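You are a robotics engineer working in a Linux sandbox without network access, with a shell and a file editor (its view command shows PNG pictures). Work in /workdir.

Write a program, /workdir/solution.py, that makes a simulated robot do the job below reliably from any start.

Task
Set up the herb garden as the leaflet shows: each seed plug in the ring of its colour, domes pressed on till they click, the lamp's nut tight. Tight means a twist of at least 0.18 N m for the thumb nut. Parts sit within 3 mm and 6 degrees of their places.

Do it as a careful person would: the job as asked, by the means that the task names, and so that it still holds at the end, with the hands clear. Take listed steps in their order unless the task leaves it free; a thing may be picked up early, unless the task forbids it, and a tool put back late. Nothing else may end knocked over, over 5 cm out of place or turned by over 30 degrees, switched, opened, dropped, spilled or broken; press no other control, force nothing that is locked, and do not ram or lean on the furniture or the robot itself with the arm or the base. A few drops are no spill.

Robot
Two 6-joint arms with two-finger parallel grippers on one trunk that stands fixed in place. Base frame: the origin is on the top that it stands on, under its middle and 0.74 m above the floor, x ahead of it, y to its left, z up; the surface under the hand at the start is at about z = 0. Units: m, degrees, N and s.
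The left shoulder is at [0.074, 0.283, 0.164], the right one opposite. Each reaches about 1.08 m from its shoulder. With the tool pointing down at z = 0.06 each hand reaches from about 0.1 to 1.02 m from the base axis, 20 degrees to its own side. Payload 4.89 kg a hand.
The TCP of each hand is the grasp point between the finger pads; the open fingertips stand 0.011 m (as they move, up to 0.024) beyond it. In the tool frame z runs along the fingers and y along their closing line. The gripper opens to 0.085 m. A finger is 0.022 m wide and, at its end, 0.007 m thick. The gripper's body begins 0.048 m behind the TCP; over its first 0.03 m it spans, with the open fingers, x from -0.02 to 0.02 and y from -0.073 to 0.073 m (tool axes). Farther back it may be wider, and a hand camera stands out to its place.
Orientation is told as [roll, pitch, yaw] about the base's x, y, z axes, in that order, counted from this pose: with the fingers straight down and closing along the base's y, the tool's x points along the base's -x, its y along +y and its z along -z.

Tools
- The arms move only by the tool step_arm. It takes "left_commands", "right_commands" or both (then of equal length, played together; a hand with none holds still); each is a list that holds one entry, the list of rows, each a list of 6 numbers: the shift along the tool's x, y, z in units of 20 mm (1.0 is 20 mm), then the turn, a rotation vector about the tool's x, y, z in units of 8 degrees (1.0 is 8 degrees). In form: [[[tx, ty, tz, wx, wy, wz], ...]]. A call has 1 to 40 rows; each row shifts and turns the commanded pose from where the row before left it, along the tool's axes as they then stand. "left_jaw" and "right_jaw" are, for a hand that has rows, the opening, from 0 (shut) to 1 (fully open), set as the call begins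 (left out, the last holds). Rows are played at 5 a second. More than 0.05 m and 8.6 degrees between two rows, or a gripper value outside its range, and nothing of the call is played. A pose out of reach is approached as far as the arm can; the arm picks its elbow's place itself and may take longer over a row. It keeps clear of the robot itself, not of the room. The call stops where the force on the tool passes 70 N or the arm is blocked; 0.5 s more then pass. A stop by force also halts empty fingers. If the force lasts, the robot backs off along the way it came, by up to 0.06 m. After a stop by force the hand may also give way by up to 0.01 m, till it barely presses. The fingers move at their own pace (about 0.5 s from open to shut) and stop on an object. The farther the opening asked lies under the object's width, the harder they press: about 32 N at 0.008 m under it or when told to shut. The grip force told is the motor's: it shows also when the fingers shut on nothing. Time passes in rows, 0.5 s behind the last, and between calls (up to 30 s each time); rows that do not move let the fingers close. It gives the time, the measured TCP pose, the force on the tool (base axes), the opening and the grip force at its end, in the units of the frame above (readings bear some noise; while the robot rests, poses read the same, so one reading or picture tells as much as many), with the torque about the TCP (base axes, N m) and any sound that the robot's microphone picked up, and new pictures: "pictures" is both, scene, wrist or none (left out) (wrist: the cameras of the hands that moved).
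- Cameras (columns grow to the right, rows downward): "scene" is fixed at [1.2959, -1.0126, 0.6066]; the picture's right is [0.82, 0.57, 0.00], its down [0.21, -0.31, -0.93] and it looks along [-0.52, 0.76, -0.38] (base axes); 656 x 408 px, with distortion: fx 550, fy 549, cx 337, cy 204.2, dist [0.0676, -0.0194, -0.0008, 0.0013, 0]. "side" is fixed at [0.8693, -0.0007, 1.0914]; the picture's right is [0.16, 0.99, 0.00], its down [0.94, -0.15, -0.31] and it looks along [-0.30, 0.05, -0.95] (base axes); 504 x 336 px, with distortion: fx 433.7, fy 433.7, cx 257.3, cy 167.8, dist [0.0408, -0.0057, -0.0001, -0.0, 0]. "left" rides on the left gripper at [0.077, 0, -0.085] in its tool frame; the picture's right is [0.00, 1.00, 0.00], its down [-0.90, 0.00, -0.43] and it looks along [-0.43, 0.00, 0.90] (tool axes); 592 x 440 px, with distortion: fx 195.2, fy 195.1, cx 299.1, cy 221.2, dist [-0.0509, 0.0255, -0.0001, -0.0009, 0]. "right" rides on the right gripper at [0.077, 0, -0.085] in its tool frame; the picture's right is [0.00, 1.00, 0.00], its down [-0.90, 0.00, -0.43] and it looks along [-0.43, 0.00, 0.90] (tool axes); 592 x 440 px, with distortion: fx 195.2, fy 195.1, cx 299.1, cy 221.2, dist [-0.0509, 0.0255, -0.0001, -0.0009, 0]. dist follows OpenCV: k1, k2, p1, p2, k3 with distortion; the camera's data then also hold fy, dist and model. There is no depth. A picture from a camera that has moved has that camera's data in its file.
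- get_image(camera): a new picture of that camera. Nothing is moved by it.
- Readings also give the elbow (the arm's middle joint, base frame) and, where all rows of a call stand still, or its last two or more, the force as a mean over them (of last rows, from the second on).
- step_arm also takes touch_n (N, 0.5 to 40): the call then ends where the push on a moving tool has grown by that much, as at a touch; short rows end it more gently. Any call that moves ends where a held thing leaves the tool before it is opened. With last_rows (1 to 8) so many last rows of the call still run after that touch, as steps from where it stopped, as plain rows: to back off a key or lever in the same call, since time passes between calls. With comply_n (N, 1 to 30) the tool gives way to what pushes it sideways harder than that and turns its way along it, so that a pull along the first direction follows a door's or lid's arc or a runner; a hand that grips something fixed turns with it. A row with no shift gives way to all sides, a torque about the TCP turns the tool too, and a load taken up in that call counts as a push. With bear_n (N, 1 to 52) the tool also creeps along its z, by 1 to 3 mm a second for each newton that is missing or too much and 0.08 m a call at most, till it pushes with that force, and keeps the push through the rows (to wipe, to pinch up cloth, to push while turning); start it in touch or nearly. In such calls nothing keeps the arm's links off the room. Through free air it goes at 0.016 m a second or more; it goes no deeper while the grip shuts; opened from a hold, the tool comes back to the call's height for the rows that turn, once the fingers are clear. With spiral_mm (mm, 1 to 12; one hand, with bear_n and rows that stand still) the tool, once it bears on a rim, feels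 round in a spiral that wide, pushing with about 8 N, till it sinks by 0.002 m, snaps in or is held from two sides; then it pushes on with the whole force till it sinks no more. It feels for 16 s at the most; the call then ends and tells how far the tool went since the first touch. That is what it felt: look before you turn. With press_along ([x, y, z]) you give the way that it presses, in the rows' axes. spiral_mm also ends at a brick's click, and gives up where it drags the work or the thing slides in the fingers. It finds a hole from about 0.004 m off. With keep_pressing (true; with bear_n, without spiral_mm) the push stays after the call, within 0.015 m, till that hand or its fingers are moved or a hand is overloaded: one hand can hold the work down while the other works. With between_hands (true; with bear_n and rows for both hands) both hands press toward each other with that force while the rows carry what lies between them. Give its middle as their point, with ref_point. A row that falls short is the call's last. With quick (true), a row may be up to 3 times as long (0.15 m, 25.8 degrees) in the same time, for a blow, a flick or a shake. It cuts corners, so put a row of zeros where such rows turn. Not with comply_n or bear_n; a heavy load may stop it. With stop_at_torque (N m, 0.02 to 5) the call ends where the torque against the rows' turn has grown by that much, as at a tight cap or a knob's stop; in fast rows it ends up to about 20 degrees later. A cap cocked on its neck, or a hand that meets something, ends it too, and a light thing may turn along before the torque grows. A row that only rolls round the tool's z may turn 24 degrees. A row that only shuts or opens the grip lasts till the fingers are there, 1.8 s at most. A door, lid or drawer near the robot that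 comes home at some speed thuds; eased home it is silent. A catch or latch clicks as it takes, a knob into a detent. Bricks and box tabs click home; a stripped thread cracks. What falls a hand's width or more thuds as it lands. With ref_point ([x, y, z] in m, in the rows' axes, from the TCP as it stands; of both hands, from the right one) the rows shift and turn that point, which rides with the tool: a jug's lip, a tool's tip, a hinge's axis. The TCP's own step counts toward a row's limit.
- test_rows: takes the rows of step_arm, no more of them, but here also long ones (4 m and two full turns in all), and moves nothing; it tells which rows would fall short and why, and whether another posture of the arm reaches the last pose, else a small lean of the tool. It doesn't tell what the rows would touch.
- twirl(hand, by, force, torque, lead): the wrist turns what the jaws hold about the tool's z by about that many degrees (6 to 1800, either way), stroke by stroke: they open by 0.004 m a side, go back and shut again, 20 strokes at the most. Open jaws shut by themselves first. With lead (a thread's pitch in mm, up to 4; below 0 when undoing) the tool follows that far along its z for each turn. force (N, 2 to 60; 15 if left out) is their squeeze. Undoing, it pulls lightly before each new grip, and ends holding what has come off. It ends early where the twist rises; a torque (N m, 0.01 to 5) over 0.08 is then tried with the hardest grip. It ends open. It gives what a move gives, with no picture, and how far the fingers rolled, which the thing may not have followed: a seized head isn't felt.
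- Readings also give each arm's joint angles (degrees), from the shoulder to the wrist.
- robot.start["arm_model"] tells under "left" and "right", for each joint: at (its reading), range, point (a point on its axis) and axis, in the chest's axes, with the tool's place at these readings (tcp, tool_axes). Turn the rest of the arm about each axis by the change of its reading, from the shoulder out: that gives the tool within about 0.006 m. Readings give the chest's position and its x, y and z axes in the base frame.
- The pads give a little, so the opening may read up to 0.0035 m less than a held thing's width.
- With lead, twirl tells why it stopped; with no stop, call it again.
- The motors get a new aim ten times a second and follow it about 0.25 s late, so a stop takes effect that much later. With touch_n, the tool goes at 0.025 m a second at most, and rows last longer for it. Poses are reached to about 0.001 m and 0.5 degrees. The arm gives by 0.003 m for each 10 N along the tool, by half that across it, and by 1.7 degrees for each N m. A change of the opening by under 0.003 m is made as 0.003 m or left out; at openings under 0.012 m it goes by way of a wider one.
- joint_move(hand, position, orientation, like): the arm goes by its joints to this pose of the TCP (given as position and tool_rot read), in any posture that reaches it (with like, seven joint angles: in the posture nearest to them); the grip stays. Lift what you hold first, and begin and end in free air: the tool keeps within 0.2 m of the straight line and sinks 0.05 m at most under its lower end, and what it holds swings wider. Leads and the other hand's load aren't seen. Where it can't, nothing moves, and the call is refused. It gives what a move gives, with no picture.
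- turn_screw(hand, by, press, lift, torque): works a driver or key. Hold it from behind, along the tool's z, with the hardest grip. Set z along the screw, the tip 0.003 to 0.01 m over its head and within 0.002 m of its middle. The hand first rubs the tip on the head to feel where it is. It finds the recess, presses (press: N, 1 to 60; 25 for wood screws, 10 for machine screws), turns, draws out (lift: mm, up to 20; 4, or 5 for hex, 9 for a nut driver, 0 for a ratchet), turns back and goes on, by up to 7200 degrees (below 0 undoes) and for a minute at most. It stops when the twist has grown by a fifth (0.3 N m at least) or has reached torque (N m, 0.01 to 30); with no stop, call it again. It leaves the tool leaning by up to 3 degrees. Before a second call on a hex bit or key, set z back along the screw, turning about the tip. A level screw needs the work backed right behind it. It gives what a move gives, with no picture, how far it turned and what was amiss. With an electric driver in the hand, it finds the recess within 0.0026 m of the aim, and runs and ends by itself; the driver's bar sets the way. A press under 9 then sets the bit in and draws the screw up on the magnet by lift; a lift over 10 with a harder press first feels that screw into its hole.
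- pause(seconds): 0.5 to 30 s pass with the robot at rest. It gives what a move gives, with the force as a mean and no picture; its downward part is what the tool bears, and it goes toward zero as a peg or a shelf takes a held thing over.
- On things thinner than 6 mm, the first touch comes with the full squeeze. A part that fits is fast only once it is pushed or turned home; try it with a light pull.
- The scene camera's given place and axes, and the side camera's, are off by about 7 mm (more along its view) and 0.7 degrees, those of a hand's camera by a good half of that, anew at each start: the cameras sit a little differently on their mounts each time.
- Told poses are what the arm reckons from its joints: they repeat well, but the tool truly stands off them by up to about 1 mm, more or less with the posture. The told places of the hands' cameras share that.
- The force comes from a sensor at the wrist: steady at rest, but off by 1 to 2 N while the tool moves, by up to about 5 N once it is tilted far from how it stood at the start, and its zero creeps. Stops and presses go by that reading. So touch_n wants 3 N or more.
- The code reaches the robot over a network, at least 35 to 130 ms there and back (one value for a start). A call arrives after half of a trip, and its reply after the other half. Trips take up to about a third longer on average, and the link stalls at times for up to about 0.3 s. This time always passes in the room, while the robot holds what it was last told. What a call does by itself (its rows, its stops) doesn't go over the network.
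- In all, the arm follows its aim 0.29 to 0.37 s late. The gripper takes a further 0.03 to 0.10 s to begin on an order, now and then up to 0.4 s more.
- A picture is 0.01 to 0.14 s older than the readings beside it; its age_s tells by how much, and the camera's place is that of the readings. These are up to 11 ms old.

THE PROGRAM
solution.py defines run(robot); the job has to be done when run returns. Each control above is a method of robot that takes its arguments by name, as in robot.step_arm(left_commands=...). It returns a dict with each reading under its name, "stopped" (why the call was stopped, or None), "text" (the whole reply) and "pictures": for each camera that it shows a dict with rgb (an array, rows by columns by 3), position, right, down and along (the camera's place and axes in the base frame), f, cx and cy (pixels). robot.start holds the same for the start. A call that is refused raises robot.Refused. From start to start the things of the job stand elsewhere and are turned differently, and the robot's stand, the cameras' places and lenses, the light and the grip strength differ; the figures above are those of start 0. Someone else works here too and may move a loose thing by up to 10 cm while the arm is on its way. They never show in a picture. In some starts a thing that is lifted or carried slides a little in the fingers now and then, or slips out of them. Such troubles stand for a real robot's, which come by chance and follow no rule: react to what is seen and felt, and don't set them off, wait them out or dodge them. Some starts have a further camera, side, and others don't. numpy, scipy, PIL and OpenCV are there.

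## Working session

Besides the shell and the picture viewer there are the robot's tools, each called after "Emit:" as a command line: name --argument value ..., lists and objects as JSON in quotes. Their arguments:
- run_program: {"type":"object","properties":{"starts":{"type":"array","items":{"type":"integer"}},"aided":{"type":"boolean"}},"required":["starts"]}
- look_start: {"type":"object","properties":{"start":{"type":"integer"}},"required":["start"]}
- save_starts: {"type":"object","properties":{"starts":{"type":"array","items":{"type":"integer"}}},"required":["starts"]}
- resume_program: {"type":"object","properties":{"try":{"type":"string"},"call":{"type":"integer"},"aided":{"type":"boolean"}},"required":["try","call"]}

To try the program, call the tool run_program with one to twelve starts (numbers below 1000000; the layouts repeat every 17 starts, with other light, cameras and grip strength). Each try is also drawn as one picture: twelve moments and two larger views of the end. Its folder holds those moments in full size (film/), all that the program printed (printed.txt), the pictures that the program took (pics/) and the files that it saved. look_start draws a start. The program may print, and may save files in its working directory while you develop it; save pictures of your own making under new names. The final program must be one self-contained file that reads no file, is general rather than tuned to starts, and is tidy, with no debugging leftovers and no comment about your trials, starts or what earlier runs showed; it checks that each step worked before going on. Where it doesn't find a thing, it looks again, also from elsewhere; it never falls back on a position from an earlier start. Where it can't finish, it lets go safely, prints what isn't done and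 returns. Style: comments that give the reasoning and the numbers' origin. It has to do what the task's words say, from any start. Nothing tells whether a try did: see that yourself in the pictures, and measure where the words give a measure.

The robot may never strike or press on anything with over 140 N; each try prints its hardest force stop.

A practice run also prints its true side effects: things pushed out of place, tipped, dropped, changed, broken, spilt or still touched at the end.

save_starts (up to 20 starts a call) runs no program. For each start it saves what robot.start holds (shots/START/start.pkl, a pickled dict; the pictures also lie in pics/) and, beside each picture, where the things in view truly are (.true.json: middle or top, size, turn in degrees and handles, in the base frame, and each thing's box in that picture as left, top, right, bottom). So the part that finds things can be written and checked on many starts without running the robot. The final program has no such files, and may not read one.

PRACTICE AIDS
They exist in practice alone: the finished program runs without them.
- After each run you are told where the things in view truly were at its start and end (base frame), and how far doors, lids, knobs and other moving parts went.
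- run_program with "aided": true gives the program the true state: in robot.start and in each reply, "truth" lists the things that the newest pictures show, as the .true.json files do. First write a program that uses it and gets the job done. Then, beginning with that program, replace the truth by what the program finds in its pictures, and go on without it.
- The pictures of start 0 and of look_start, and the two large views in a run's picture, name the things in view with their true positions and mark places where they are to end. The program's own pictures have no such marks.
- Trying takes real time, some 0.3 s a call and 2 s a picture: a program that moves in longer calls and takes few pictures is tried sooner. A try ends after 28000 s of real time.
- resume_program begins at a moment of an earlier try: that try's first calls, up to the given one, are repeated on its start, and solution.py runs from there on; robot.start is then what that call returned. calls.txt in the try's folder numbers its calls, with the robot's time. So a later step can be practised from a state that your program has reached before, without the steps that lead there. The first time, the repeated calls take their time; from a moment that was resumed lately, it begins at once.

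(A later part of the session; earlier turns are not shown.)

Emit:
run_program --starts '[1014,1016,1021,1022,1023,1024,1025,1026]' --aided true

```text
start 1014: the program ran to its end; ended at 1102 s after 414 calls; force stops 0; side effects: none; picture: runs/024_start1014/film.png
truly, at the start (base frame, m): herb tank middle [0.53, -0.132, 0.038], turned -154.0 degrees; planting deck middle [0.442, -0.414, 0.016], turned 88.0 degrees; net basket middle [0.535, -0.507, 0.035], turned 88.0 degrees; basil seed plug middle [0.606, 0.276, 0.04], turned 98.0 degrees; net basket middle [0.539, -0.417, 0.035], turned 88.0 degrees; chive seed plug middle [0.626, 0.142, 0.04], turned 98.0 degrees; net basket middle [0.542, -0.328, 0.035], turned 88.0 degrees; catnip seed plug middle [0.616, 0.209, 0.04], turned 98.0 degrees; lamp post middle [0.542, 0.231, 0.022], turned -172.0 degrees; grow lamp middle [0.443, 0.216, 0.019], turned 98.0 degrees; clear dome middle [0.611, -0.51, 0.023], turned 88.0 degrees; clear dome middle [0.614, -0.42, 0.023], turned 88.0 degrees; clear dome middle [0.618, -0.331, 0.023], turned 88.0 degrees; thumb nut middle [0.597, 0.34, 0.013], turned 98.0 degrees; herb garden tray middle [0.517, -0.417, 0.008], turned 88.0 degrees; herb garden tray middle [0.52, 0.228, 0.009], turned 98.0 degrees
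truly, at the end (base frame, m): herb tank middle [0.53, -0.131, 0.038], turned -154.0 degrees; planting deck middle [0.525, -0.121, 0.079], turned -153.0 degrees; net basket middle [0.457, -0.162, 0.074], turned 128.0 degrees; basil seed plug middle [0.6, -0.09, 0.083], turned 72.0 degrees; net basket middle [0.599, -0.09, 0.074], turned 114.0 degrees; chive seed plug middle [0.527, -0.126, 0.083], turned -39.0 degrees; net basket middle [0.527, -0.125, 0.074], turned 113.0 degrees; catnip seed plug middle [0.457, -0.162, 0.083], turned 65.0 degrees; lamp post middle [0.553, -0.18, 0.139], turned 26.0 degrees; grow lamp middle [0.539, -0.151, 0.228], turned -155.0 degrees; clear dome middle [0.527, -0.125, 0.116], turned 130.0 degrees; clear dome middle [0.457, -0.162, 0.116], turned 172.0 degrees; clear dome middle [0.599, -0.09, 0.116], turned 117.0 degrees; thumb nut middle [0.552, -0.179, 0.246], turned 28.0 degrees; herb garden tray middle [0.517, -0.417, 0.008], turned 88.0 degrees; herb garden leaflet middle [0.2, -0.072, 0.133], turned 101.0 degrees
[142] test drop of the purple plug 0.06 -30
[145] The purple plug has to be tried again: the purple plug is not in the fingers.
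[180] The purple plug has to be tried again: the purple plug could not be taken as it lay.
[205] test drop of the dome 0.05 20
[208] The green dome has to be tried again: the dome is not in the fingers.
[217] The green dome has to be tried again: the dome lies upside down.
[276] The orange dome has to be tried again: the dome could not be taken as it lay.
[414] The herb garden is set up.
[414] calls 414 cpu 119 wall 1300
[414] steps ended at [64, 80, 97, 116, 133, 166, 196, 237, 263, 296, 346, 363, 400]

start 1016: the program ran to its end; ended at 823 s after 382 calls; force stops 0; side effects: none; picture: runs/024_start1016/film.png
truly, at the start (base frame, m): herb tank middle [0.5, -0.055, 0.038], turned -36.0 degrees; planting deck middle [0.396, -0.374, 0.016], turned 92.0 degrees; net basket middle [0.496, -0.461, 0.035], turned 92.0 degrees; basil seed plug middle [0.56, 0.314, 0.04], turned 93.0 degrees; net basket middle [0.493, -0.371, 0.035], turned 92.0 degrees; chive seed plug middle [0.566, 0.179, 0.04], turned 93.0 degrees; net basket middle [0.491, -0.282, 0.035], turned 92.0 degrees; catnip seed plug middle [0.563, 0.246, 0.04], turned 93.0 degrees; lamp post middle [0.491, 0.276, 0.022], turned -177.0 degrees; grow lamp middle [0.391, 0.271, 0.019], turned 93.0 degrees; clear dome middle [0.572, -0.458, 0.023], turned 92.0 degrees; clear dome middle [0.569, -0.369, 0.023], turned 92.0 degrees; clear dome middle [0.566, -0.279, 0.023], turned 92.0 degrees; thumb nut middle [0.557, 0.379, 0.013], turned 93.0 degrees; herb garden tray middle [0.469, 0.275, 0.009], turned 93.0 degrees; herb garden tray middle [0.471, -0.372, 0.008], turned 92.0 degrees
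truly, at the end (base frame, m): herb tank middle [0.422, -0.003, 0.038], turned -35.0 degrees; planting deck middle [0.415, -0.013, 0.079], turned -35.0 degrees; net basket middle [0.418, -0.007, 0.074], turned 144.0 degrees; basil seed plug middle [0.352, 0.038, 0.083], turned 9.0 degrees; net basket middle [0.352, 0.038, 0.074], turned 120.0 degrees; chive seed plug middle [0.417, -0.007, 0.083], turned 74.0 degrees; net basket middle [0.484, -0.054, 0.074], turned -22.0 degrees; catnip seed plug middle [0.484, -0.055, 0.083], turned 57.0 degrees; lamp post middle [0.491, 0.276, 0.022], turned -177.0 degrees; grow lamp middle [0.391, 0.271, 0.019], turned 93.0 degrees; clear dome middle [0.572, -0.458, 0.023], turned 92.0 degrees; clear dome middle [0.568, -0.373, 0.023], turned 93.0 degrees; clear dome middle [0.284, 0.201, 0.018], turned -71.0 degrees; thumb nut middle [0.557, 0.379, 0.013], turned 93.0 degrees; herb garden tray middle [0.469, 0.275, 0.009], turned 93.0 degrees; herb garden tray middle [0.471, -0.372, 0.008], turned 92.0 degrees
[9] Looking again: the tank is not where it was seen.
[49] The deck has to be tried again: the deck is not in the fingers.
[233] test drop of the green plug 0.05 35
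[236] The green plug has to be tried again: the green plug is not in the fingers.
[282] The green plug has to be tried again: the post was not where it had been seen.
[308] test drop of the dome 0.05 20
[311] The green dome has to be tried again: the dome is not in the fingers.
[349] The green dome has to be tried again: the green dome is not to be seen in its seat.
[356] The green dome has to be tried again: the right arm can't get there.
[363] The green dome has to be tried again: the right arm can't get there.
[369] The green dome has to be tried again: the right arm can't get there.
[375] The green dome has to be tried again: the right arm can't get there.
[381] The green dome has to be tried again: the right arm can't get there.
[381] Gave up: the green dome could not be fitted.
[382] Not done: green dome, purple dome, orange dome, post, lamp, thumb nut.
[382] calls 382 cpu 112 wall 865
[382] steps ended at [151, 173, 196, 223, 258, 274, 298]

start 1021: the program ran to its end; ended at 922 s after 329 calls; force stops 0; side effects: none; picture: runs/024_start1021/film.png
truly, at the start (base frame, m): herb tank middle [0.528, -0.111, 0.038], turned 166.0 degrees; planting deck middle [0.448, -0.425, 0.016], turned 96.0 degrees; net basket middle [0.554, -0.504, 0.035], turned 96.0 degrees; basil seed plug middle [0.629, 0.232, 0.04], turned 91.0 degrees; net basket middle [0.545, -0.415, 0.035], turned 96.0 degrees; chive seed plug middle [0.631, 0.097, 0.04], turned 91.0 degrees; net basket middle [0.535, -0.326, 0.035], turned 96.0 degrees; catnip seed plug middle [0.63, 0.164, 0.04], turned 91.0 degrees; lamp post middle [0.56, 0.197, 0.022], turned -179.0 degrees; grow lamp middle [0.459, 0.196, 0.019], turned 91.0 degrees; clear dome middle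 [0.63, -0.496, 0.023], turned 96.0 degrees; clear dome middle [0.62, -0.407, 0.023], turned 96.0 degrees; clear dome middle [0.61, -0.318, 0.023], turned 96.0 degrees; thumb nut middle [0.629, 0.297, 0.013], turned 91.0 degrees; herb garden tray middle [0.523, -0.417, 0.008], turned 96.0 degrees; herb garden tray middle [0.538, 0.196, 0.009], turned 91.0 degrees
truly, at the end (base frame, m): herb tank middle [0.528, -0.111, 0.038], turned 166.0 degrees; planting deck middle [0.531, -0.1, 0.079], turned 166.0 degrees; net basket middle [0.53, -0.106, 0.074], turned 144.0 degrees; basil seed plug middle [0.607, -0.125, 0.083], turned 61.0 degrees; net basket middle [0.608, -0.124, 0.074], turned 129.0 degrees; chive seed plug middle [0.53, -0.106, 0.083], turned 62.0 degrees; net basket middle [0.453, -0.086, 0.074], turned 123.0 degrees; catnip seed plug middle [0.453, -0.087, 0.083], turned 62.0 degrees; lamp post middle [0.515, -0.163, 0.139], turned -14.0 degrees; grow lamp middle [0.523, -0.132, 0.228], turned 165.0 degrees; clear dome middle [0.53, -0.106, 0.116], turned 142.0 degrees; clear dome middle [0.608, -0.124, 0.116], turned 119.0 degrees; clear dome middle [0.453, -0.086, 0.116], turned 123.0 degrees; thumb nut middle [0.515, -0.162, 0.246], turned 28.0 degrees; herb garden tray middle [0.523, -0.417, 0.008], turned 96.0 degrees; green shorts middle [0.286, -0.712, 0.036], its own corners (two of the hem, then the upper outer ends) [[0.246, -0.76, 0.005], [0.356, -0.74, 0.005], [0.373, -0.763, 0.03], [0.243, -0.803, 0.009]], the middle of its top edge [0.371, -0.72, 0.049], 19% lying open
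[187] test drop of the dome 0.06 0
[190] The green dome has to be tried again: the dome is not in the fingers.
[329] The herb garden is set up.
[329] calls 329 cpu 95 wall 1055
[329] steps ended at [69, 86, 102, 119, 139, 156, 175, 214, 233, 254, 274, 291, 314]

start 1022: the program ran to its end; ended at 941 s after 352 calls; force stops 0; side effects: none; picture: runs/024_start1022/film.png
truly, at the start (base frame, m): herb tank middle [0.463, -0.093, 0.038], turned -33.0 degrees; planting deck middle [0.386, -0.408, 0.016], turned 89.0 degrees; net basket middle [0.481, -0.5, 0.035], turned 89.0 degrees; basil seed plug middle [0.568, 0.238, 0.04], turned 87.0 degrees; net basket middle [0.483, -0.41, 0.035], turned 89.0 degrees; chive seed plug middle [0.56, 0.103, 0.04], turned 87.0 degrees; net basket middle [0.486, -0.321, 0.035], turned 89.0 degrees; catnip seed plug middle [0.564, 0.17, 0.04], turned 87.0 degrees; lamp post middle [0.496, 0.207, 0.022], turned 177.0 degrees; grow lamp middle [0.396, 0.213, 0.019], turned 87.0 degrees; clear dome middle [0.557, -0.502, 0.023], turned 89.0 degrees; clear dome middle [0.559, -0.412, 0.023], turned 89.0 degrees; clear dome middle [0.562, -0.323, 0.023], turned 89.0 degrees; thumb nut middle [0.572, 0.303, 0.013], turned 87.0 degrees; herb garden tray middle [0.474, 0.208, 0.009], turned 87.0 degrees; herb garden tray middle [0.461, -0.41, 0.008], turned 89.0 degrees
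truly, at the end (base frame, m): herb tank middle [0.463, -0.093, 0.038], turned -33.0 degrees; planting deck middle [0.458, -0.103, 0.079], turned -33.0 degrees; net basket middle [0.529, -0.141, 0.074], turned 129.0 degrees; basil seed plug middle [0.395, -0.056, 0.083], turned 52.0 degrees; net basket middle [0.461, -0.098, 0.074], turned 129.0 degrees; chive seed plug middle [0.461, -0.099, 0.083], turned 69.0 degrees; net basket middle [0.394, -0.055, 0.074], turned 117.0 degrees; catnip seed plug middle [0.528, -0.141, 0.083], turned 69.0 degrees; lamp post middle [0.492, -0.047, 0.139], turned -33.0 degrees; grow lamp middle [0.474, -0.074, 0.228], turned -35.0 degrees; clear dome middle [0.529, -0.141, 0.116], turned 131.0 degrees; clear dome middle [0.394, -0.055, 0.116], turned 142.0 degrees; clear dome middle [0.461, -0.098, 0.116], turned 119.0 degrees; thumb nut middle [0.492, -0.048, 0.246], turned 31.0 degrees; herb garden tray middle [0.461, -0.41, 0.008], turned 89.0 degrees; herb garden tray middle [0.474, 0.208, 0.009], turned 87.0 degrees
[165] test drop of the dome 0.12 0
[166]    # 166 ['heard: thud']
[168] The green dome has to be tried again: the dome is not in the fingers.
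[248] The post has to be tried again: the post could not be taken as it lay.
[278] test drop of the lamp 0.05 0
[279]    # 279 ['heard: thud']
[281] The lamp has to be tried again: the lamp is not in the fingers.
[311] The thumb nut has to be tried again: the nut was not where it had been seen.
[352] The herb garden is set up.
[352] calls 352 cpu 96 wall 1099
[352] steps ended at [52, 68, 84, 101, 119, 137, 153, 192, 215, 236, 269, 303, 337]

start 1023: the program ran to its end; ended at 1043 s after 387 calls; force stops 0; side effects: none; picture: runs/024_start1023/film.png
truly, at the start (base frame, m): herb tank middle [0.512, -0.121, 0.038], turned 90.0 degrees; planting deck middle [0.435, -0.43, 0.016], turned 92.0 degrees; net basket middle [0.535, -0.517, 0.035], turned 92.0 degrees; basil seed plug middle [0.618, 0.244, 0.04], turned 89.0 degrees; net basket middle [0.532, -0.428, 0.035], turned 92.0 degrees; chive seed plug middle [0.615, 0.109, 0.04], turned 89.0 degrees; net basket middle [0.529, -0.338, 0.035], turned 92.0 degrees; catnip seed plug middle [0.616, 0.176, 0.04], turned 89.0 degrees; lamp post middle [0.547, 0.211, 0.022], turned 179.0 degrees; grow lamp middle [0.447, 0.212, 0.019], turned 89.0 degrees; clear dome middle [0.611, -0.515, 0.023], turned 92.0 degrees; clear dome middle [0.608, -0.425, 0.023], turned 92.0 degrees; clear dome middle [0.605, -0.336, 0.023], turned 92.0 degrees; thumb nut middle [0.619, 0.309, 0.013], turned 89.0 degrees; herb garden tray middle [0.525, 0.211, 0.009], turned 89.0 degrees; herb garden tray middle [0.51, -0.428, 0.008], turned 92.0 degrees
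truly, at the end (base frame, m): herb tank middle [0.461, -0.122, 0.038], turned 89.0 degrees; planting deck middle [0.473, -0.122, 0.079], turned 89.0 degrees; net basket middle [0.47, -0.043, 0.074], turned 149.0 degrees; basil seed plug middle [0.466, -0.201, 0.083], turned 42.0 degrees; net basket middle [0.466, -0.202, 0.074], turned 125.0 degrees; chive seed plug middle [0.467, -0.122, 0.083], turned 56.0 degrees; net basket middle [0.468, -0.122, 0.074], turned 120.0 degrees; catnip seed plug middle [0.47, -0.043, 0.083], turned 69.0 degrees; lamp post middle [0.407, -0.121, 0.139], turned -91.0 degrees; grow lamp middle [0.439, -0.123, 0.228], turned 87.0 degrees; clear dome middle [0.468, -0.122, 0.116], turned 132.0 degrees; clear dome middle [0.47, -0.043, 0.116], turned -162.0 degrees; clear dome middle [0.466, -0.202, 0.116], turned 103.0 degrees; thumb nut middle [0.408, -0.121, 0.246], turned 17.0 degrees; herb garden leaflet middle [0.224, -0.136, 0.133], turned 82.0 degrees; herb garden tray middle [0.51, -0.428, 0.008], turned 92.0 degrees
[9] Looking again: the tank is not where it was seen.
[83] test drop of the basket 0.08 0
[86] The green basket has to be tried again: the basket is not in the fingers.
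[201] test drop of the dome 0.04 25
[204] The green dome has to be tried again: the dome is not in the fingers.
[213] The green dome has to be tried again: the dome lies upside down.
[263] The orange dome has to be tried again: the dome could not be taken as it lay.
[387] The herb garden is set up.
[387] calls 387 cpu 108 wall 1266
[387] steps ended at [74, 107, 123, 140, 157, 173, 190, 231, 250, 283, 331, 351, 373]

start 1024: the program ran to its end; ended at 605 s after 266 calls; force stops 0; side effects: none; picture: runs/024_start1024/film.png
truly, at the start (base frame, m): herb tank middle [0.532, -0.114, 0.038], turned -158.0 degrees; planting deck middle [0.453, -0.406, 0.016], turned 83.0 degrees; net basket middle [0.538, -0.507, 0.035], turned 83.0 degrees; basil seed plug middle [0.634, 0.264, 0.04], turned 88.0 degrees; net basket middle [0.55, -0.418, 0.035], turned 83.0 degrees; chive seed plug middle [0.628, 0.129, 0.04], turned 88.0 degrees; net basket middle [0.561, -0.33, 0.035], turned 83.0 degrees; catnip seed plug middle [0.631, 0.196, 0.04], turned 88.0 degrees; lamp post middle [0.562, 0.232, 0.022], turned 178.0 degrees; grow lamp middle [0.462, 0.236, 0.019], turned 88.0 degrees; clear dome middle [0.614, -0.517, 0.023], turned 83.0 degrees; clear dome middle [0.625, -0.428, 0.023], turned 83.0 degrees; clear dome middle [0.636, -0.339, 0.023], turned 83.0 degrees; thumb nut middle [0.636, 0.329, 0.013], turned 88.0 degrees; herb garden tray middle [0.54, 0.233, 0.009], turned 88.0 degrees; herb garden tray middle [0.528, -0.416, 0.008], turned 83.0 degrees
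truly, at the end (base frame, m): herb tank middle [0.532, -0.114, 0.038], turned -158.0 degrees; planting deck middle [0.528, -0.103, 0.079], turned -158.0 degrees; net basket middle [0.531, -0.108, 0.074], turned 122.0 degrees; basil seed plug middle [0.605, -0.078, 0.083], turned 62.0 degrees; net basket middle [0.605, -0.078, 0.074], turned 123.0 degrees; chive seed plug middle [0.531, -0.108, 0.083], turned 65.0 degrees; net basket middle [0.457, -0.138, 0.074], turned 102.0 degrees; catnip seed plug middle [0.457, -0.138, 0.083], turned 52.0 degrees; lamp post middle [0.544, 0.23, 0.023], turned 13.0 degrees; grow lamp middle [0.457, 0.234, 0.019], turned 91.0 degrees; clear dome middle [0.457, -0.138, 0.116], turned 133.0 degrees; clear dome middle [0.605, -0.078, 0.116], turned 119.0 degrees; clear dome middle [0.531, -0.108, 0.116], turned 104.0 degrees; thumb nut middle [0.636, 0.329, 0.013], turned 88.0 degrees; herb garden tray middle [0.528, -0.416, 0.008], turned 83.0 degrees; green shorts middle [0.286, -0.712, 0.036], its own corners (two of the hem, then the upper outer ends) [[0.246, -0.76, 0.005], [0.356, -0.741, 0.005], [0.373, -0.763, 0.03], [0.243, -0.803, 0.009]], the middle of its top edge [0.371, -0.72, 0.049], 19% lying open
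[79] The purple basket has to be tried again: the basket was not where it had been seen.
[158] test drop of the orange plug 0.09 0
[159]    # 159 ['heard: thud']
[161] The orange plug has to be tried again: the orange plug is not in the fingers.
[257] test drop of the post 0.08 0
[258]    # 258 ['heard: thud']
[260] The post has to be tried again: the post is not in the fingers.
[265] The post has to be tried again: the post could not be taken as it lay.
[265] The post has to be tried again: the post could not be taken as it lay.
[265] The post has to be tried again: the post could not be taken as it lay.
[265] The post has to be tried again: the post could not be taken as it lay.
[265] The post has to be tried again: the post could not be taken as it lay.
[265] The post has to be tried again: the post could not be taken as it lay.
[265] Gave up: the post could not be fitted.
[266] Not done: post, lamp, thumb nut.
[266] calls 266 cpu 89 wall 626
[266] steps ended at [53, 71, 95, 111, 130, 147, 183, 204, 225, 247]

start 1025: the program ran to its end; ended at 1019 s after 365 calls; force stops 0; side effects: none; picture: runs/024_start1025/film.png
truly, at the start (base frame, m): herb tank middle [0.518, -0.142, 0.038], turned 7.0 degrees; planting deck middle [0.433, -0.432, 0.016], turned 92.0 degrees; net basket middle [0.533, -0.519, 0.035], turned 92.0 degrees; basil seed plug middle [0.634, 0.262, 0.04], turned 90.0 degrees; net basket middle [0.53, -0.429, 0.035], turned 92.0 degrees; chive seed plug middle [0.635, 0.127, 0.04], turned 90.0 degrees; net basket middle [0.527, -0.34, 0.035], turned 92.0 degrees; catnip seed plug middle [0.634, 0.194, 0.04], turned 90.0 degrees; lamp post middle [0.564, 0.227, 0.022], turned -180.0 degrees; grow lamp middle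 [0.464, 0.227, 0.019], turned 90.0 degrees; clear dome middle [0.609, -0.516, 0.023], turned 92.0 degrees; clear dome middle [0.606, -0.427, 0.023], turned 92.0 degrees; clear dome middle [0.603, -0.337, 0.023], turned 92.0 degrees; thumb nut middle [0.634, 0.327, 0.013], turned 90.0 degrees; herb garden tray middle [0.508, -0.43, 0.008], turned 92.0 degrees; herb garden tray middle [0.542, 0.227, 0.009], turned 90.0 degrees
truly, at the end (base frame, m): herb tank middle [0.518, -0.142, 0.038], turned 7.0 degrees; planting deck middle [0.52, -0.153, 0.079], turned 7.0 degrees; net basket middle [0.599, -0.136, 0.074], turned 126.0 degrees; basil seed plug middle [0.44, -0.157, 0.083], turned 54.0 degrees; net basket middle [0.44, -0.157, 0.074], turned 129.0 degrees; chive seed plug middle [0.52, -0.146, 0.083], turned 65.0 degrees; net basket middle [0.52, -0.146, 0.074], turned 111.0 degrees; catnip seed plug middle [0.599, -0.136, 0.083], turned 62.0 degrees; lamp post middle [0.511, -0.088, 0.139], turned 7.0 degrees; grow lamp middle [0.515, -0.12, 0.228], turned 7.0 degrees; clear dome middle [0.52, -0.146, 0.116], turned 130.0 degrees; clear dome middle [0.599, -0.136, 0.116], turned 31.0 degrees; clear dome middle [0.44, -0.157, 0.116], turned 113.0 degrees; thumb nut middle [0.511, -0.089, 0.246], turned 31.0 degrees; herb garden leaflet middle [0.208, -0.143, 0.133], turned 96.0 degrees; herb garden tray middle [0.508, -0.43, 0.008], turned 92.0 degrees
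[56] test drop of the deck 0.04 0
[59] The deck has to be tried again: the deck is not in the fingers.
[193] test drop of the dome 0.09 10
[194]    # 194 ['heard: thud']
[196] The green dome has to be tried again: the dome is not in the fingers.
[205] The green dome has to be tried again: the dome lies upside down.
[257] The orange dome has to be tried again: the dome could not be taken as it lay.
[365] The herb garden is set up.
[365] calls 365 cpu 102 wall 1149
[365] steps ended at [82, 98, 114, 131, 148, 164, 182, 225, 246, 276, 309, 328, 351]

start 1026: the program ran to its end; ended at 941 s after 342 calls; force stops 0; side effects: none; picture: runs/024_start1026/film.png
truly, at the start (base frame, m): herb tank middle [0.518, -0.066, 0.038], turned -152.0 degrees; planting deck middle [0.45, -0.376, 0.016], turned 90.0 degrees; net basket middle [0.548, -0.466, 0.035], turned 90.0 degrees; basil seed plug middle [0.612, 0.289, 0.04], turned 90.0 degrees; net basket middle [0.547, -0.376, 0.035], turned 90.0 degrees; chive seed plug middle [0.612, 0.154, 0.04], turned 90.0 degrees; net basket middle [0.547, -0.286, 0.035], turned 90.0 degrees; catnip seed plug middle [0.612, 0.221, 0.04], turned 90.0 degrees; lamp post middle [0.542, 0.255, 0.022], turned 180.0 degrees; grow lamp middle [0.442, 0.254, 0.019], turned 90.0 degrees; clear dome middle [0.624, -0.465, 0.023], turned 90.0 degrees; clear dome middle [0.623, -0.376, 0.023], turned 90.0 degrees; clear dome middle [0.623, -0.286, 0.023], turned 90.0 degrees; thumb nut middle [0.612, 0.354, 0.013], turned 90.0 degrees; herb garden tray middle [0.525, -0.376, 0.008], turned 90.0 degrees; herb garden tray middle [0.52, 0.254, 0.009], turned 90.0 degrees
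truly, at the end (base frame, m): herb tank middle [0.518, -0.066, 0.038], turned -152.0 degrees; planting deck middle [0.513, -0.055, 0.079], turned -153.0 degrees; net basket middle [0.516, -0.06, 0.074], turned 132.0 degrees; basil seed plug middle [0.587, -0.024, 0.083], turned 61.0 degrees; net basket middle [0.587, -0.024, 0.074], turned 131.0 degrees; chive seed plug middle [0.516, -0.06, 0.083], turned 73.0 degrees; net basket middle [0.445, -0.097, 0.074], turned 118.0 degrees; catnip seed plug middle [0.445, -0.097, 0.083], turned 57.0 degrees; lamp post middle [0.542, -0.114, 0.139], turned 28.0 degrees; grow lamp middle [0.527, -0.085, 0.228], turned -153.0 degrees; clear dome middle [0.587, -0.024, 0.116], turned 142.0 degrees; clear dome middle [0.516, -0.06, 0.116], turned 132.0 degrees; clear dome middle [0.445, -0.097, 0.116], turned 118.0 degrees; thumb nut middle [0.541, -0.113, 0.246], turned 19.0 degrees; herb garden tray middle [0.525, -0.376, 0.008], turned 90.0 degrees; herb garden tray middle [0.52, 0.254, 0.009], turned 90.0 degrees
[75] test drop of the basket 0.05 0
[78] The green basket has to be tried again: the basket is not in the fingers.
[194] The green dome has to be tried again: the dome was not where it had been seen.
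[342] The herb garden is set up.
[342] calls 342 cpu 96 wall 1132
[342] steps ended at [64, 101, 118, 134, 152, 169, 185, 216, 236, 255, 284, 305, 328]
```

```bash
cd /workdir/dev && cat lg.py | head -30; ls ../runs/024_start1016; python3 lg.py 024_start1016 305 356
```

```text
"""print the raw log of a run: lg.py RUN from to"""
import sys,pickle,numpy as np
def brief(n,nm,args,r):
    if 'refused' in r: return '#%d %s REFUSED %s'%(n,nm,r['refused'])
    if nm=='get_image': return '#%d img %s'%(n,args['camera'])
    h='left' if 'left_commands' in args or args.get('hand')=='left' else 'right'
    return '#%d t%.0f %s%s r%d %s p%s %s F%s w%.1f g%.0f %s %s'%(n,r['t'],'' if nm=='step_arm' else nm+' ',h[0],len(args.get(h+'_commands',[[]])[0]),' '.join('%s=%s'%(k.replace(h+'_',''),round(v,3) if isinstance(v,float) else v) for k,v in args.items() if 'commands' not in k and k not in('press_along','hand')),np.round(np.array(r[h+'_position'])*1000,1).tolist(),r[h+'_tool_rot'],r[h+'_ft_force'],r[h+'_width']*1000,r[h+'_finger_force'],(r['stopped'] or '')[:60],[l for l in r['text'].split('\n') if l.startswith(('heard','fingers rolled')) or 'leant' in l] or '')
if __name__=='__main__':
    st,log=pickle.load(open('/workdir/runs/%s/record.pkl'%sys.argv[1],'rb'))
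    for i in range(int(sys.argv[2]),min(int(sys.argv[3]),len(log))+1): print(brief(i,*log[i-1][:3]).replace(', ',','))
calls.txt
film
film.png
fits.pkl
pics
printed.txt
record.pkl
solution.py
#305 t630 r r13 touch_n=4 p[567.2,-275.8,39.2] [0.2,14.9,112.7] F[0.2,-0.1,1.4] w58.0 g0  
#306 t632 r r4 jaw=0.0 p[567.1,-275.8,39.3] [0.2,14.9,112.7] F[-0.4,-0.2,1.3] w48.0 g31  
#307 t634 r r4  p[567.0,-275.6,89.4] [0.2,14.9,112.7] F[-0.7,0.5,-0.2] w48.0 g31  
#308 t635 r r5  p[567.5,-275.4,89.6] [0.2,35.3,112.8] F[-1.6,0.0,-0.1] w48.0 g31  
#309 t637 r r3 jaw=0.706 p[567.5,-275.4,89.6] [0.2,35.3,112.8] F[-1.3,0.2,-0.1] w59.6 g0  
#310 t638 r r3 jaw=0.0 p[567.5,-275.4,89.5] [0.2,35.3,112.8] F[-1.5,0.0,0.0] w0.0 g23  
#311 t639 r r1  p[567.5,-275.4,89.5] [0.2,35.3,112.8] F[-1.6,0.1,0.0] w0.0 g24  
#312 t641 r r3 jaw=1.0 p[567.5,-275.4,89.5] [0.2,35.3,112.8] F[-1.6,0.0,0.0] w85.2 g0  
#313 t648 r r31 jaw=1.0 p[610.3,-299.4,254.5] [-0.1,0.2,0.0] F[-0.5,1.0,1.2] w85.2 g0  
#314 img right
#315 t650 r r6 jaw=1.0 p[610.9,-243.8,239.6] [-0.1,0.2,0.0] F[0.1,0.2,1.5] w85.2 g0  
#316 img right
#317 t661 r r30 jaw=0.682 p[512.1,-259.3,135.2] [-0.2,35.9,115.7] F[-1.6,0.0,0.8] w58.4 g0  
#318 img right
#319 t663 r r8  p[540.3,-315.3,83.9] [0.0,35.3,116.3] F[-1.8,0.3,1.1] w58.4 g0  
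#320 img right
#321 t665 r r3  p[540.2,-315.4,85.1] [0.1,34.8,116.4] F[-1.2,0.8,0.8] w58.4 g0  
#322 t669 r r18 touch_n=4 p[540.6,-315.6,41.8] [0.1,34.8,116.4] F[-1.5,-0.1,0.8] w58.4 g0  
#323 t671 r r4 jaw=0.0 p[540.6,-315.5,42.1] [-0.2,34.8,116.2] F[-1.6,0.5,1.0] w47.6 g31  
#324 t677 r r25  p[357.6,26.7,170.9] [-0.2,-53.8,116.5] F[0.6,-0.8,2.5] w47.6 g31  
#325 img right
#326 t680 r r5  p[360.1,24.4,158.0] [-0.2,-54.0,115.6] F[-1.4,-1.5,21.3] w47.2 g31  
#327 img right
#328 t683 r r3  p[358.9,26.3,156.1] [-0.6,-54.4,115.9] F[-2.6,2.2,30.0] w47.2 g30  
#329 t685 r r3  p[358.2,26.5,154.8] [-1.0,-54.3,116.6] F[-2.6,6.5,35.7] w47.2 g30  
#330 t686 r r3  p[358.6,25.5,154.1] [-0.6,-54.1,116.1] F[-3.9,8.5,38.3] w47.2 g30  
#331 t688 r r13 touch_n=4 p[358.6,24.0,141.2] [-0.4,-53.7,116.0] F[0.5,0.0,5.3] w47.2 g29 stopped in row 7 (right hand): the force on the tool changed 
#332 t689 r r3 bear_n=44.3 p[359.2,23.3,139.1] [-1.0,-53.9,116.4] F[-3.3,1.5,38.8] w47.2 g31  
#333 t691 r r8 touch_n=4 p[359.2,21.2,120.4] [-0.3,-53.2,115.8] F[1.9,-1.3,6.8] w38.0 g27 stopped in row 8 (right hand): the force on the tool changed 
#334 t693 r r3 bear_n=44.3 p[359.4,21.0,120.1] [-0.1,-53.9,115.7] F[-5.8,-4.2,42.7] w38.0 g27  
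#335 t694 r r3 bear_n=50.3 p[359.5,21.0,119.9] [-0.1,-54.2,115.7] F[-6.9,-7.2,52.1] w38.0 g27  
#336 t695 r r3 bear_n=52.0 p[359.6,21.0,119.9] [-0.1,-54.2,115.8] F[-6.5,-6.4,50.8] w38.0 g27  
#337 t697 r r3 bear_n=52.0 p[359.7,21.0,119.9] [-0.1,-54.2,115.8] F[-6.1,-7.0,51.5] w38.0 g27  
#338 t698 r r3 bear_n=52.0 p[359.7,21.1,119.9] [-0.1,-54.2,115.8] F[-6.7,-7.4,52.3] w38.0 g28  
#339 t699 r r3 bear_n=52.0 p[359.8,21.4,119.9] [-0.1,-54.2,115.8] F[-6.1,-7.5,52.0] w38.0 g27  
#340 t702 r r3 jaw=0.565 p[360.1,21.1,120.1] [0.0,-54.2,115.8] F[0.4,-1.4,2.8] w48.4 g0  
#341 t706 r r17 jaw=0.569 p[351.6,36.9,167.3] [0.6,1.3,116.0] F[0.2,-0.4,1.5] w48.4 g0  
#342 img right
#343 t708 r r7 jaw=0.569 p[319.2,105.1,183.0] [0.2,0.2,116.0] F[-0.2,-0.4,1.1] w48.4 g0  
#344 img right
#345 t713 r r21 jaw=0.569 p[283.9,0.6,184.1] [0.1,-0.1,-154.1] F[-0.6,0.5,1.0] w48.4 g0  
#346 img right
#347 t722 r r40  p[487.6,-2.6,299.7] [-0.5,0.2,12.8] F[-0.4,-0.3,1.3] w48.4 g0  
#348 t724 r r7  p[500.6,-3.4,299.9] [-0.2,-0.2,0.3] F[-0.6,-0.4,1.3] w48.4 g0  
#349 img right
#350 t729 r r18  p[350.2,-299.5,381.1] [-0.1,0.0,0.3] F[0.3,0.0,1.4] w48.4 g0  
#351 t734 l r20 jaw=0.527 p[350.8,35.0,183.8] [0.0,0.2,-0.1] F[-0.2,0.2,1.1] w44.8 g0  
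#352 img left
#353 t736 l r7 jaw=0.527 p[428.6,35.3,183.6] [0.0,0.3,-0.1] F[-0.3,-0.5,0.1] w44.8 g0  
#354 img left
#355 t741 l r21 jaw=0.527 p[352.1,112.3,184.1] [0.3,0.3,89.7] F[0.3,-1.1,0.4] w44.8 g0  
#356 img left
```

View /workdir/runs/024_start1016/film.png

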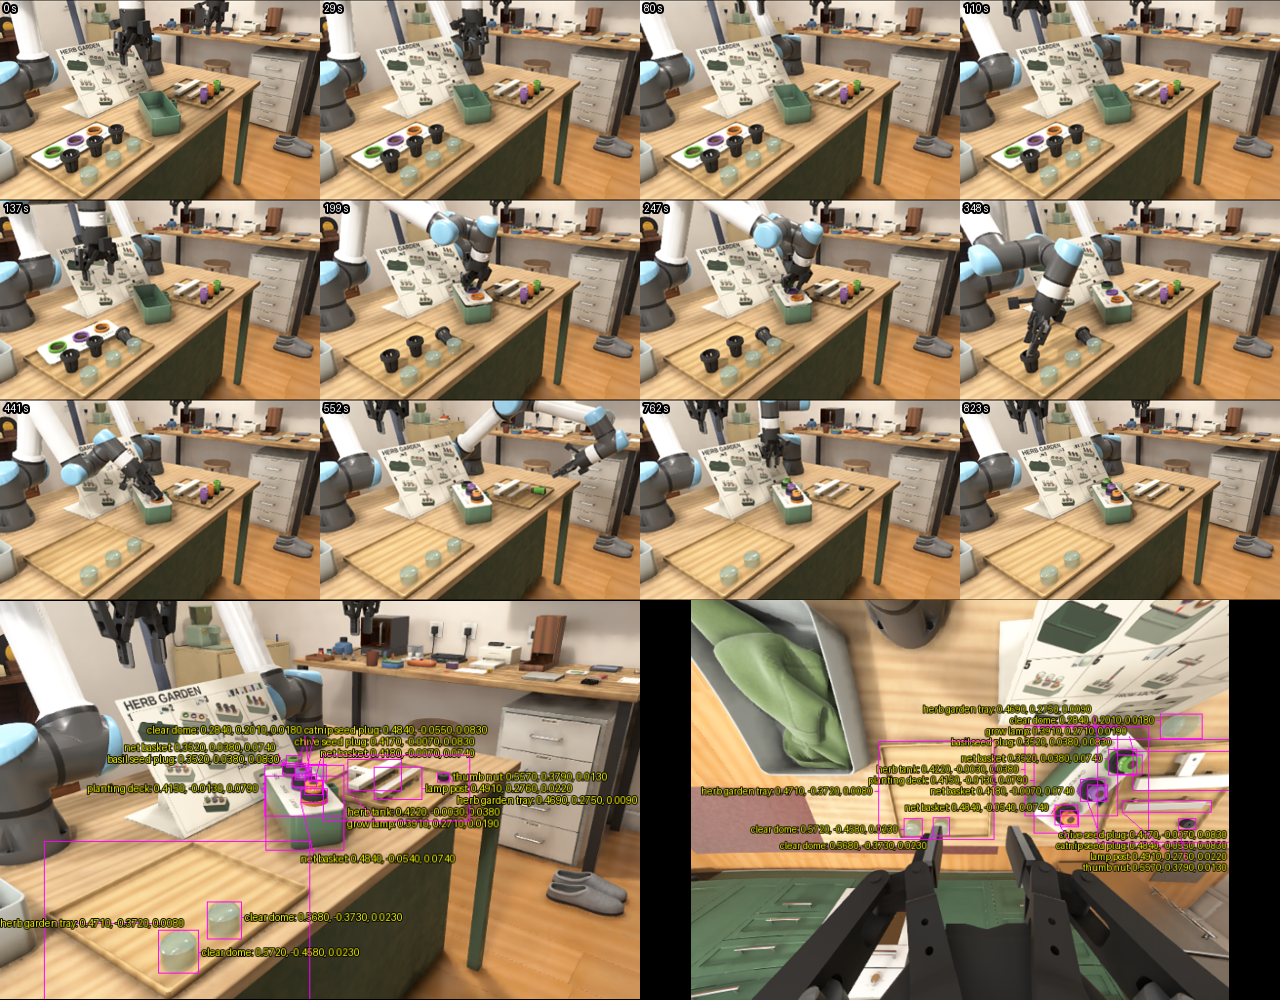

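```bash
cd /workdir/dev && python3 lg.py 024_start1016 44 151 | cut -c1-170
```

```text
#44 t120 r r9  p[390.1,-367.4,56.0] [0.3,21.7,92.5] F[-0.7,-0.6,1.6] w64.0 g0  
#45 img right
#46 t121 r r3  p[390.3,-367.4,55.2] [-0.1,22.1,92.4] F[-0.8,-0.2,1.2] w64.0 g0  
#47 t124 r r7 touch_n=4 p[389.4,-367.3,39.4] [-0.1,22.1,92.4] F[-0.2,-0.1,1.0] w64.0 g0  
#48 t125 r r4 jaw=0.0 p[389.4,-367.3,39.4] [-0.1,22.1,92.4] F[-0.5,0.4,1.7] w54.0 g31  
#49 t128 r r36  p[401.5,-324.7,164.5] [-3.4,16.9,74.9] F[-1.0,-0.3,0.9] w0.0 g5 stopped in row 13 (right hand): the held thing left the tool 
#50 t130 r r3 jaw=1.0 p[401.5,-324.7,164.4] [-3.4,16.9,74.9] F[-0.6,-0.3,1.0] w85.2 g0  
#51 t135 r r21 jaw=1.0 p[447.5,-321.1,239.5] [-0.3,0.1,0.1] F[-0.4,0.0,1.4] w85.2 g0  
#52 img right
#53 t137 r r6 jaw=1.0 p[447.6,-291.7,239.5] [-0.3,0.1,0.1] F[0.2,-0.8,0.3] w85.2 g0  
#54 img right
#55 t141 r r8 jaw=1.0 p[367.4,-231.9,239.2] [-0.3,0.1,0.1] F[0.2,-0.3,0.5] w85.2 g0  
#56 img right
#57 t144 r r7 jaw=1.0 p[367.3,-305.9,239.7] [0.1,0.0,0.1] F[-0.3,0.1,0.3] w85.2 g0  
#58 img right
#59 t147 r r10 jaw=1.0 p[528.4,-331.8,239.4] [0.0,0.0,0.1] F[-0.4,-0.3,0.2] w85.2 g0  
#60 img right
#61 t150 r r8 jaw=1.0 p[527.6,-231.0,239.8] [0.0,0.0,0.1] F[0.1,-0.5,0.6] w85.2 g0  
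#62 img right
#63 t157 r r27 jaw=0.753 p[386.8,-278.0,117.7] [0.9,19.6,97.3] F[-0.8,0.3,1.1] w64.4 g0  
#64 img right
#65 t160 r r8  p[397.2,-349.4,68.7] [2.2,18.9,97.7] F[-0.7,0.0,1.1] w64.4 g0  
#66 img right
#67 t162 r r3  p[396.6,-350.2,69.7] [2.2,18.9,97.7] F[-0.2,-0.1,0.6] w64.4 g0  
#68 t163 r r3  p[396.8,-350.1,69.6] [2.2,18.9,97.7] F[0.1,0.0,0.6] w64.4 g0  
#69 t164 r r3  p[395.9,-349.2,69.5] [2.2,18.9,97.7] F[-0.2,0.0,0.6] w64.4 g0  
#70 t167 r r9 touch_n=4 p[396.2,-348.9,47.4] [2.2,18.9,97.7] F[-0.3,0.2,1.0] w64.4 g0  
#71 t169 r r4 jaw=0.0 p[396.2,-349.0,47.6] [2.3,18.7,97.8] F[-0.6,-0.1,0.9] w52.4 g30  
#72 t176 r r34  p[492.7,-33.6,133.3] [-0.2,22.1,-20.0] F[1.1,-0.6,0.6] w52.4 g31  
#73 img right
#74 t179 r r7  p[425.2,-10.4,115.3] [-0.2,22.0,-19.2] F[0.4,0.0,0.3] w52.4 g31  
#75 img right
#76 t180 r r3  p[427.6,-10.3,114.9] [-0.2,22.0,-19.2] F[0.4,-1.1,0.4] w52.4 g30  
#77 t181 r r3  p[427.6,-10.3,115.0] [-0.2,22.0,-19.2] F[0.5,-1.2,0.6] w52.4 g31  
#78 t183 r r8 touch_n=4 p[427.1,-9.3,110.7] [-0.2,22.0,-19.2] F[0.6,-0.8,0.8] w52.4 g30 stopped in row 4 (right hand): the force on the tool changed 
#79 t184 r r3 bear_n=6.6 p[426.5,-9.7,109.7] [0.0,21.8,-19.1] F[-0.9,-0.9,3.9] w52.4 g31  
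#80 t185 r r2  p[426.5,-9.6,113.3] [0.0,21.8,-19.1] F[0.1,-0.1,-0.2] w52.4 g31  
#81 t187 r r7  p[427.3,-11.2,114.5] [0.0,21.8,-19.1] F[0.6,-0.5,0.5] w52.4 g31  
#82 img right
#83 t189 r r3  p[427.5,-11.1,114.0] [-0.3,23.3,-19.2] F[0.3,-0.6,0.6] w52.4 g31  
#84 t190 r r3  p[427.4,-11.1,114.6] [-0.3,23.2,-19.2] F[0.7,-0.5,0.7] w52.4 g31  
#85 t192 r r8 touch_n=4 p[427.4,-10.8,109.2] [-0.3,23.2,-19.3] F[0.7,-0.4,0.3] w52.0 g31 stopped in row 5 (right hand): the force on the tool changed 
#86 t193 r r3 bear_n=6.7 p[427.1,-11.0,107.7] [-0.5,23.2,-19.6] F[-0.7,-3.2,2.2] w52.0 g31  
#87 t194 r r5 touch_n=4 p[427.1,-11.1,107.3] [-0.7,23.2,-19.8] F[0.5,-1.5,1.7] w52.0 g30 stopped in row 3 (right hand): the force on the tool changed 
#88 t196 r r3 bear_n=6.7 p[427.2,-11.0,106.9] [-0.9,23.2,-19.8] F[-0.6,-1.5,4.2] w52.4 g31  
#89 t197 r r2  p[427.2,-10.7,112.8] [-0.4,22.9,-19.2] F[1.3,-0.6,-0.5] w52.0 g31  
#90 t199 r r7  p[428.3,-11.2,114.4] [0.0,23.2,-19.0] F[0.2,-0.4,0.7] w52.0 g31  
#91 img right
#92 t200 r r3  p[429.6,-9.0,114.8] [0.0,25.1,-19.0] F[0.6,-1.0,1.0] w52.0 g31  
#93 t202 r r8 touch_n=4 p[428.9,-9.0,109.9] [-0.1,25.0,-19.0] F[-0.2,0.1,2.9] w52.0 g30 stopped in row 4 (right hand): the force on the tool changed 
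#94 t203 r r3 bear_n=7.0 p[428.9,-8.9,109.9] [-0.1,25.0,-19.0] F[-1.0,-0.5,5.7] w52.0 g31  
#95 t204 r r2  p[428.8,-9.0,113.0] [0.0,25.1,-19.0] F[0.6,-1.0,0.6] w52.0 g30  
#96 t206 r r7  p[429.1,-10.9,114.2] [-0.4,25.3,-19.2] F[0.0,-1.0,0.6] w52.0 g30  
#97 img right
#98 t208 r r3  p[428.0,-11.6,114.9] [-0.4,25.3,-19.2] F[0.4,-0.4,0.0] w52.0 g31  
#99 t209 r r8 touch_n=4 p[428.0,-11.4,109.6] [-0.5,25.2,-19.3] F[1.6,0.3,2.1] w52.0 g31 stopped in row 5 (right hand): the force on the tool changed 
#100 t211 r r3 bear_n=6.0 p[428.2,-11.3,109.4] [-0.6,25.2,-19.4] F[0.6,0.5,4.6] w52.0 g30  
#101 t212 r r2  p[428.0,-11.7,113.6] [-0.4,25.3,-19.2] F[0.5,-0.2,0.5] w52.0 g31  
#102 t214 r r7  p[428.6,-10.7,113.5] [-0.6,26.0,-18.7] F[0.4,-0.4,0.9] w52.0 g30  
#103 img right
#104 t215 r r3  p[429.6,-11.0,114.0] [-0.6,26.0,-18.7] F[0.1,-0.9,0.6] w52.0 g31  
#105 t217 r r3  p[429.4,-11.0,113.7] [-0.6,25.9,-19.2] F[0.5,-0.7,0.7] w52.0 g31  
#106 t218 r r3  p[429.4,-10.9,114.2] [-0.6,25.9,-19.2] F[0.6,-0.5,0.7] w52.0 g31  
#107 t219 r r8 touch_n=4 p[429.5,-10.6,109.8] [-0.6,25.9,-19.2] F[0.5,-0.6,1.0] w52.0 g31 stopped in row 4 (right hand): the force on the tool changed 
#108 t221 r r3 bear_n=6.7 p[429.4,-11.9,108.2] [-0.7,25.9,-19.5] F[0.0,-3.4,1.4] w52.0 g31  
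#109 t222 r r5 touch_n=4 p[429.5,-12.0,107.0] [-1.0,25.9,-19.7] F[0.6,-0.6,1.7] w52.0 g30 stopped in row 3 (right hand): the force on the tool changed 
#110 t223 r r3 bear_n=6.7 p[429.5,-11.6,106.9] [-0.9,26.2,-19.5] F[-0.2,0.3,4.7] w52.0 g30  
#111 t224 r r2  p[429.4,-11.2,112.6] [-0.4,25.8,-19.0] F[1.1,-0.4,0.1] w52.0 g30  
#112 t226 r r7  p[429.2,-10.0,113.9] [-0.1,26.3,-18.7] F[0.6,-0.8,0.7] w52.0 g30  
#113 img right
#114 t228 r r3  p[428.8,-8.6,114.3] [-0.4,28.2,-19.3] F[0.2,-1.1,0.7] w52.0 g30  
#115 t229 r r8 touch_n=4 p[429.2,-8.5,109.6] [-0.3,28.3,-19.3] F[1.0,-0.3,2.3] w52.0 g31 stopped in row 5 (right hand): the force on the tool changed 
#116 t231 r r3 bear_n=6.7 p[429.3,-8.5,109.4] [-0.1,28.4,-19.1] F[0.1,-0.3,4.5] w52.0 g31  
#117 t232 r r2  p[428.9,-8.5,112.3] [-0.1,28.3,-19.1] F[0.9,-0.9,-0.1] w52.0 g30  
#118 t234 r r7  p[429.5,-9.5,115.0] [-0.3,27.8,-18.8] F[0.1,-0.6,1.0] w52.0 g31  
#119 img right
#120 t235 r r3  p[433.8,-10.1,114.0] [-0.4,28.5,-18.8] F[0.0,-0.1,0.9] w52.0 g30  
#121 t237 r r3  p[433.6,-10.1,114.2] [-0.9,28.7,-19.5] F[0.5,-0.9,1.1] w52.0 g30  
#122 t238 r r8 touch_n=4 p[434.1,-9.8,109.6] [-0.7,28.7,-19.4] F[0.8,-0.7,2.4] w52.0 g31 stopped in row 5 (right hand): the force on the tool changed 
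#123 t240 r r3 bear_n=7.1 p[434.1,-9.7,109.6] [-0.7,28.7,-19.4] F[-0.3,-1.7,6.4] w52.0 g30  
#124 t241 r r2  p[433.7,-10.0,112.6] [-0.9,28.7,-19.5] F[0.5,-0.8,0.7] w52.0 g31  
#125 t243 r r7  p[431.7,-11.3,114.3] [-0.9,28.7,-19.5] F[0.8,-0.5,0.9] w52.0 g31  
#126 img right
#127 t244 r r3  p[428.4,-12.3,113.1] [-0.6,29.1,-19.4] F[0.8,-0.7,0.8] w52.0 g30  
#128 t246 r r3  p[428.6,-12.1,113.8] [-0.6,29.1,-19.4] F[1.2,-0.7,0.5] w52.0 g31  
#129 t247 r r8 touch_n=4 p[428.4,-11.6,108.9] [-0.5,29.0,-19.5] F[1.6,0.7,0.3] w52.0 g31 stopped in row 5 (right hand): the force on the tool changed 
#130 t248 r r3 bear_n=6.5 p[428.3,-11.3,106.7] [-0.6,29.0,-19.5] F[-1.0,2.6,1.8] w52.0 g31  
#131 t250 r r5 touch_n=4 p[428.4,-11.1,105.8] [-0.9,29.1,-19.6] F[0.9,-0.2,2.0] w52.0 g31 stopped in row 3 (right hand): the force on the tool changed 
#132 t251 r r3 bear_n=6.5 p[428.5,-11.0,105.8] [-0.9,29.1,-19.6] F[0.7,3.8,4.8] w52.0 g31  
#133 t252 r r2  p[428.2,-12.0,112.9] [-0.9,29.0,-19.1] F[0.6,-1.1,0.5] w52.0 g30  
#134 t254 r r7  p[429.7,-10.4,113.4] [-0.4,28.7,-18.9] F[1.0,-0.3,1.5] w52.0 g31  
#135 img right
#136 t256 r r3  p[431.7,-11.1,113.8] [-0.4,30.7,-18.9] F[0.4,-0.9,0.7] w52.0 g30  
#137 t257 r r3  p[430.9,-10.6,113.0] [-0.4,30.6,-18.9] F[0.1,-0.5,0.8] w52.0 g31  
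#138 t258 r r3  p[431.5,-9.5,113.8] [-0.4,30.6,-18.9] F[0.5,-1.1,0.7] w52.0 g31  
#139 t260 r r8 touch_n=4 p[431.6,-9.7,109.6] [-0.5,30.6,-18.9] F[0.3,-0.2,2.8] w52.0 g31 stopped in row 5 (right hand): the force on the tool changed 
#140 t261 r r3 bear_n=6.7 p[431.6,-9.7,109.6] [-0.5,30.6,-18.9] F[-0.5,-0.5,5.6] w52.0 g30  
#141 t262 r r2  p[432.0,-10.5,112.8] [-0.4,30.6,-18.9] F[0.1,-0.2,0.8] w52.0 g30  
#142 t264 r r7  p[428.9,-10.4,113.9] [-0.4,30.6,-18.9] F[0.1,-0.9,1.0] w52.0 g31  
#143 img right
#144 t266 r r3  p[428.2,-11.4,113.5] [-0.4,30.6,-18.9] F[0.2,-0.4,0.9] w52.0 g31  
#145 t267 r r8 touch_n=4 p[427.9,-10.9,107.7] [-0.5,30.7,-19.0] F[0.5,-1.4,-0.1] w52.0 g31 stopped in row 5 (right hand): the force on the tool changed 
#146 t269 r r3 bear_n=6.9 p[427.6,-10.9,105.2] [-0.4,30.6,-19.0] F[0.9,-0.7,1.7] w52.0 g30  
#147 t270 r r4 touch_n=4 p[427.8,-10.8,102.6] [-0.4,30.7,-18.9] F[1.5,-1.1,2.7] w52.0 g31 stopped in row 4 (right hand): the force on the tool changed 
#148 t271 r r3 bear_n=6.9 p[427.9,-10.9,102.6] [-0.4,30.7,-18.9] F[0.0,-2.0,6.3] w52.0 g31  
#149 t273 r r3 jaw=0.729 p[428.0,-10.9,101.5] [-0.4,30.7,-18.9] F[0.4,-0.8,2.4] w62.8 g0  
#150 t276 r r11 jaw=0.739 p[416.7,-12.1,137.8] [-0.2,0.1,-18.7] F[0.0,0.0,0.6] w62.8 g0  
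#151 img right
```

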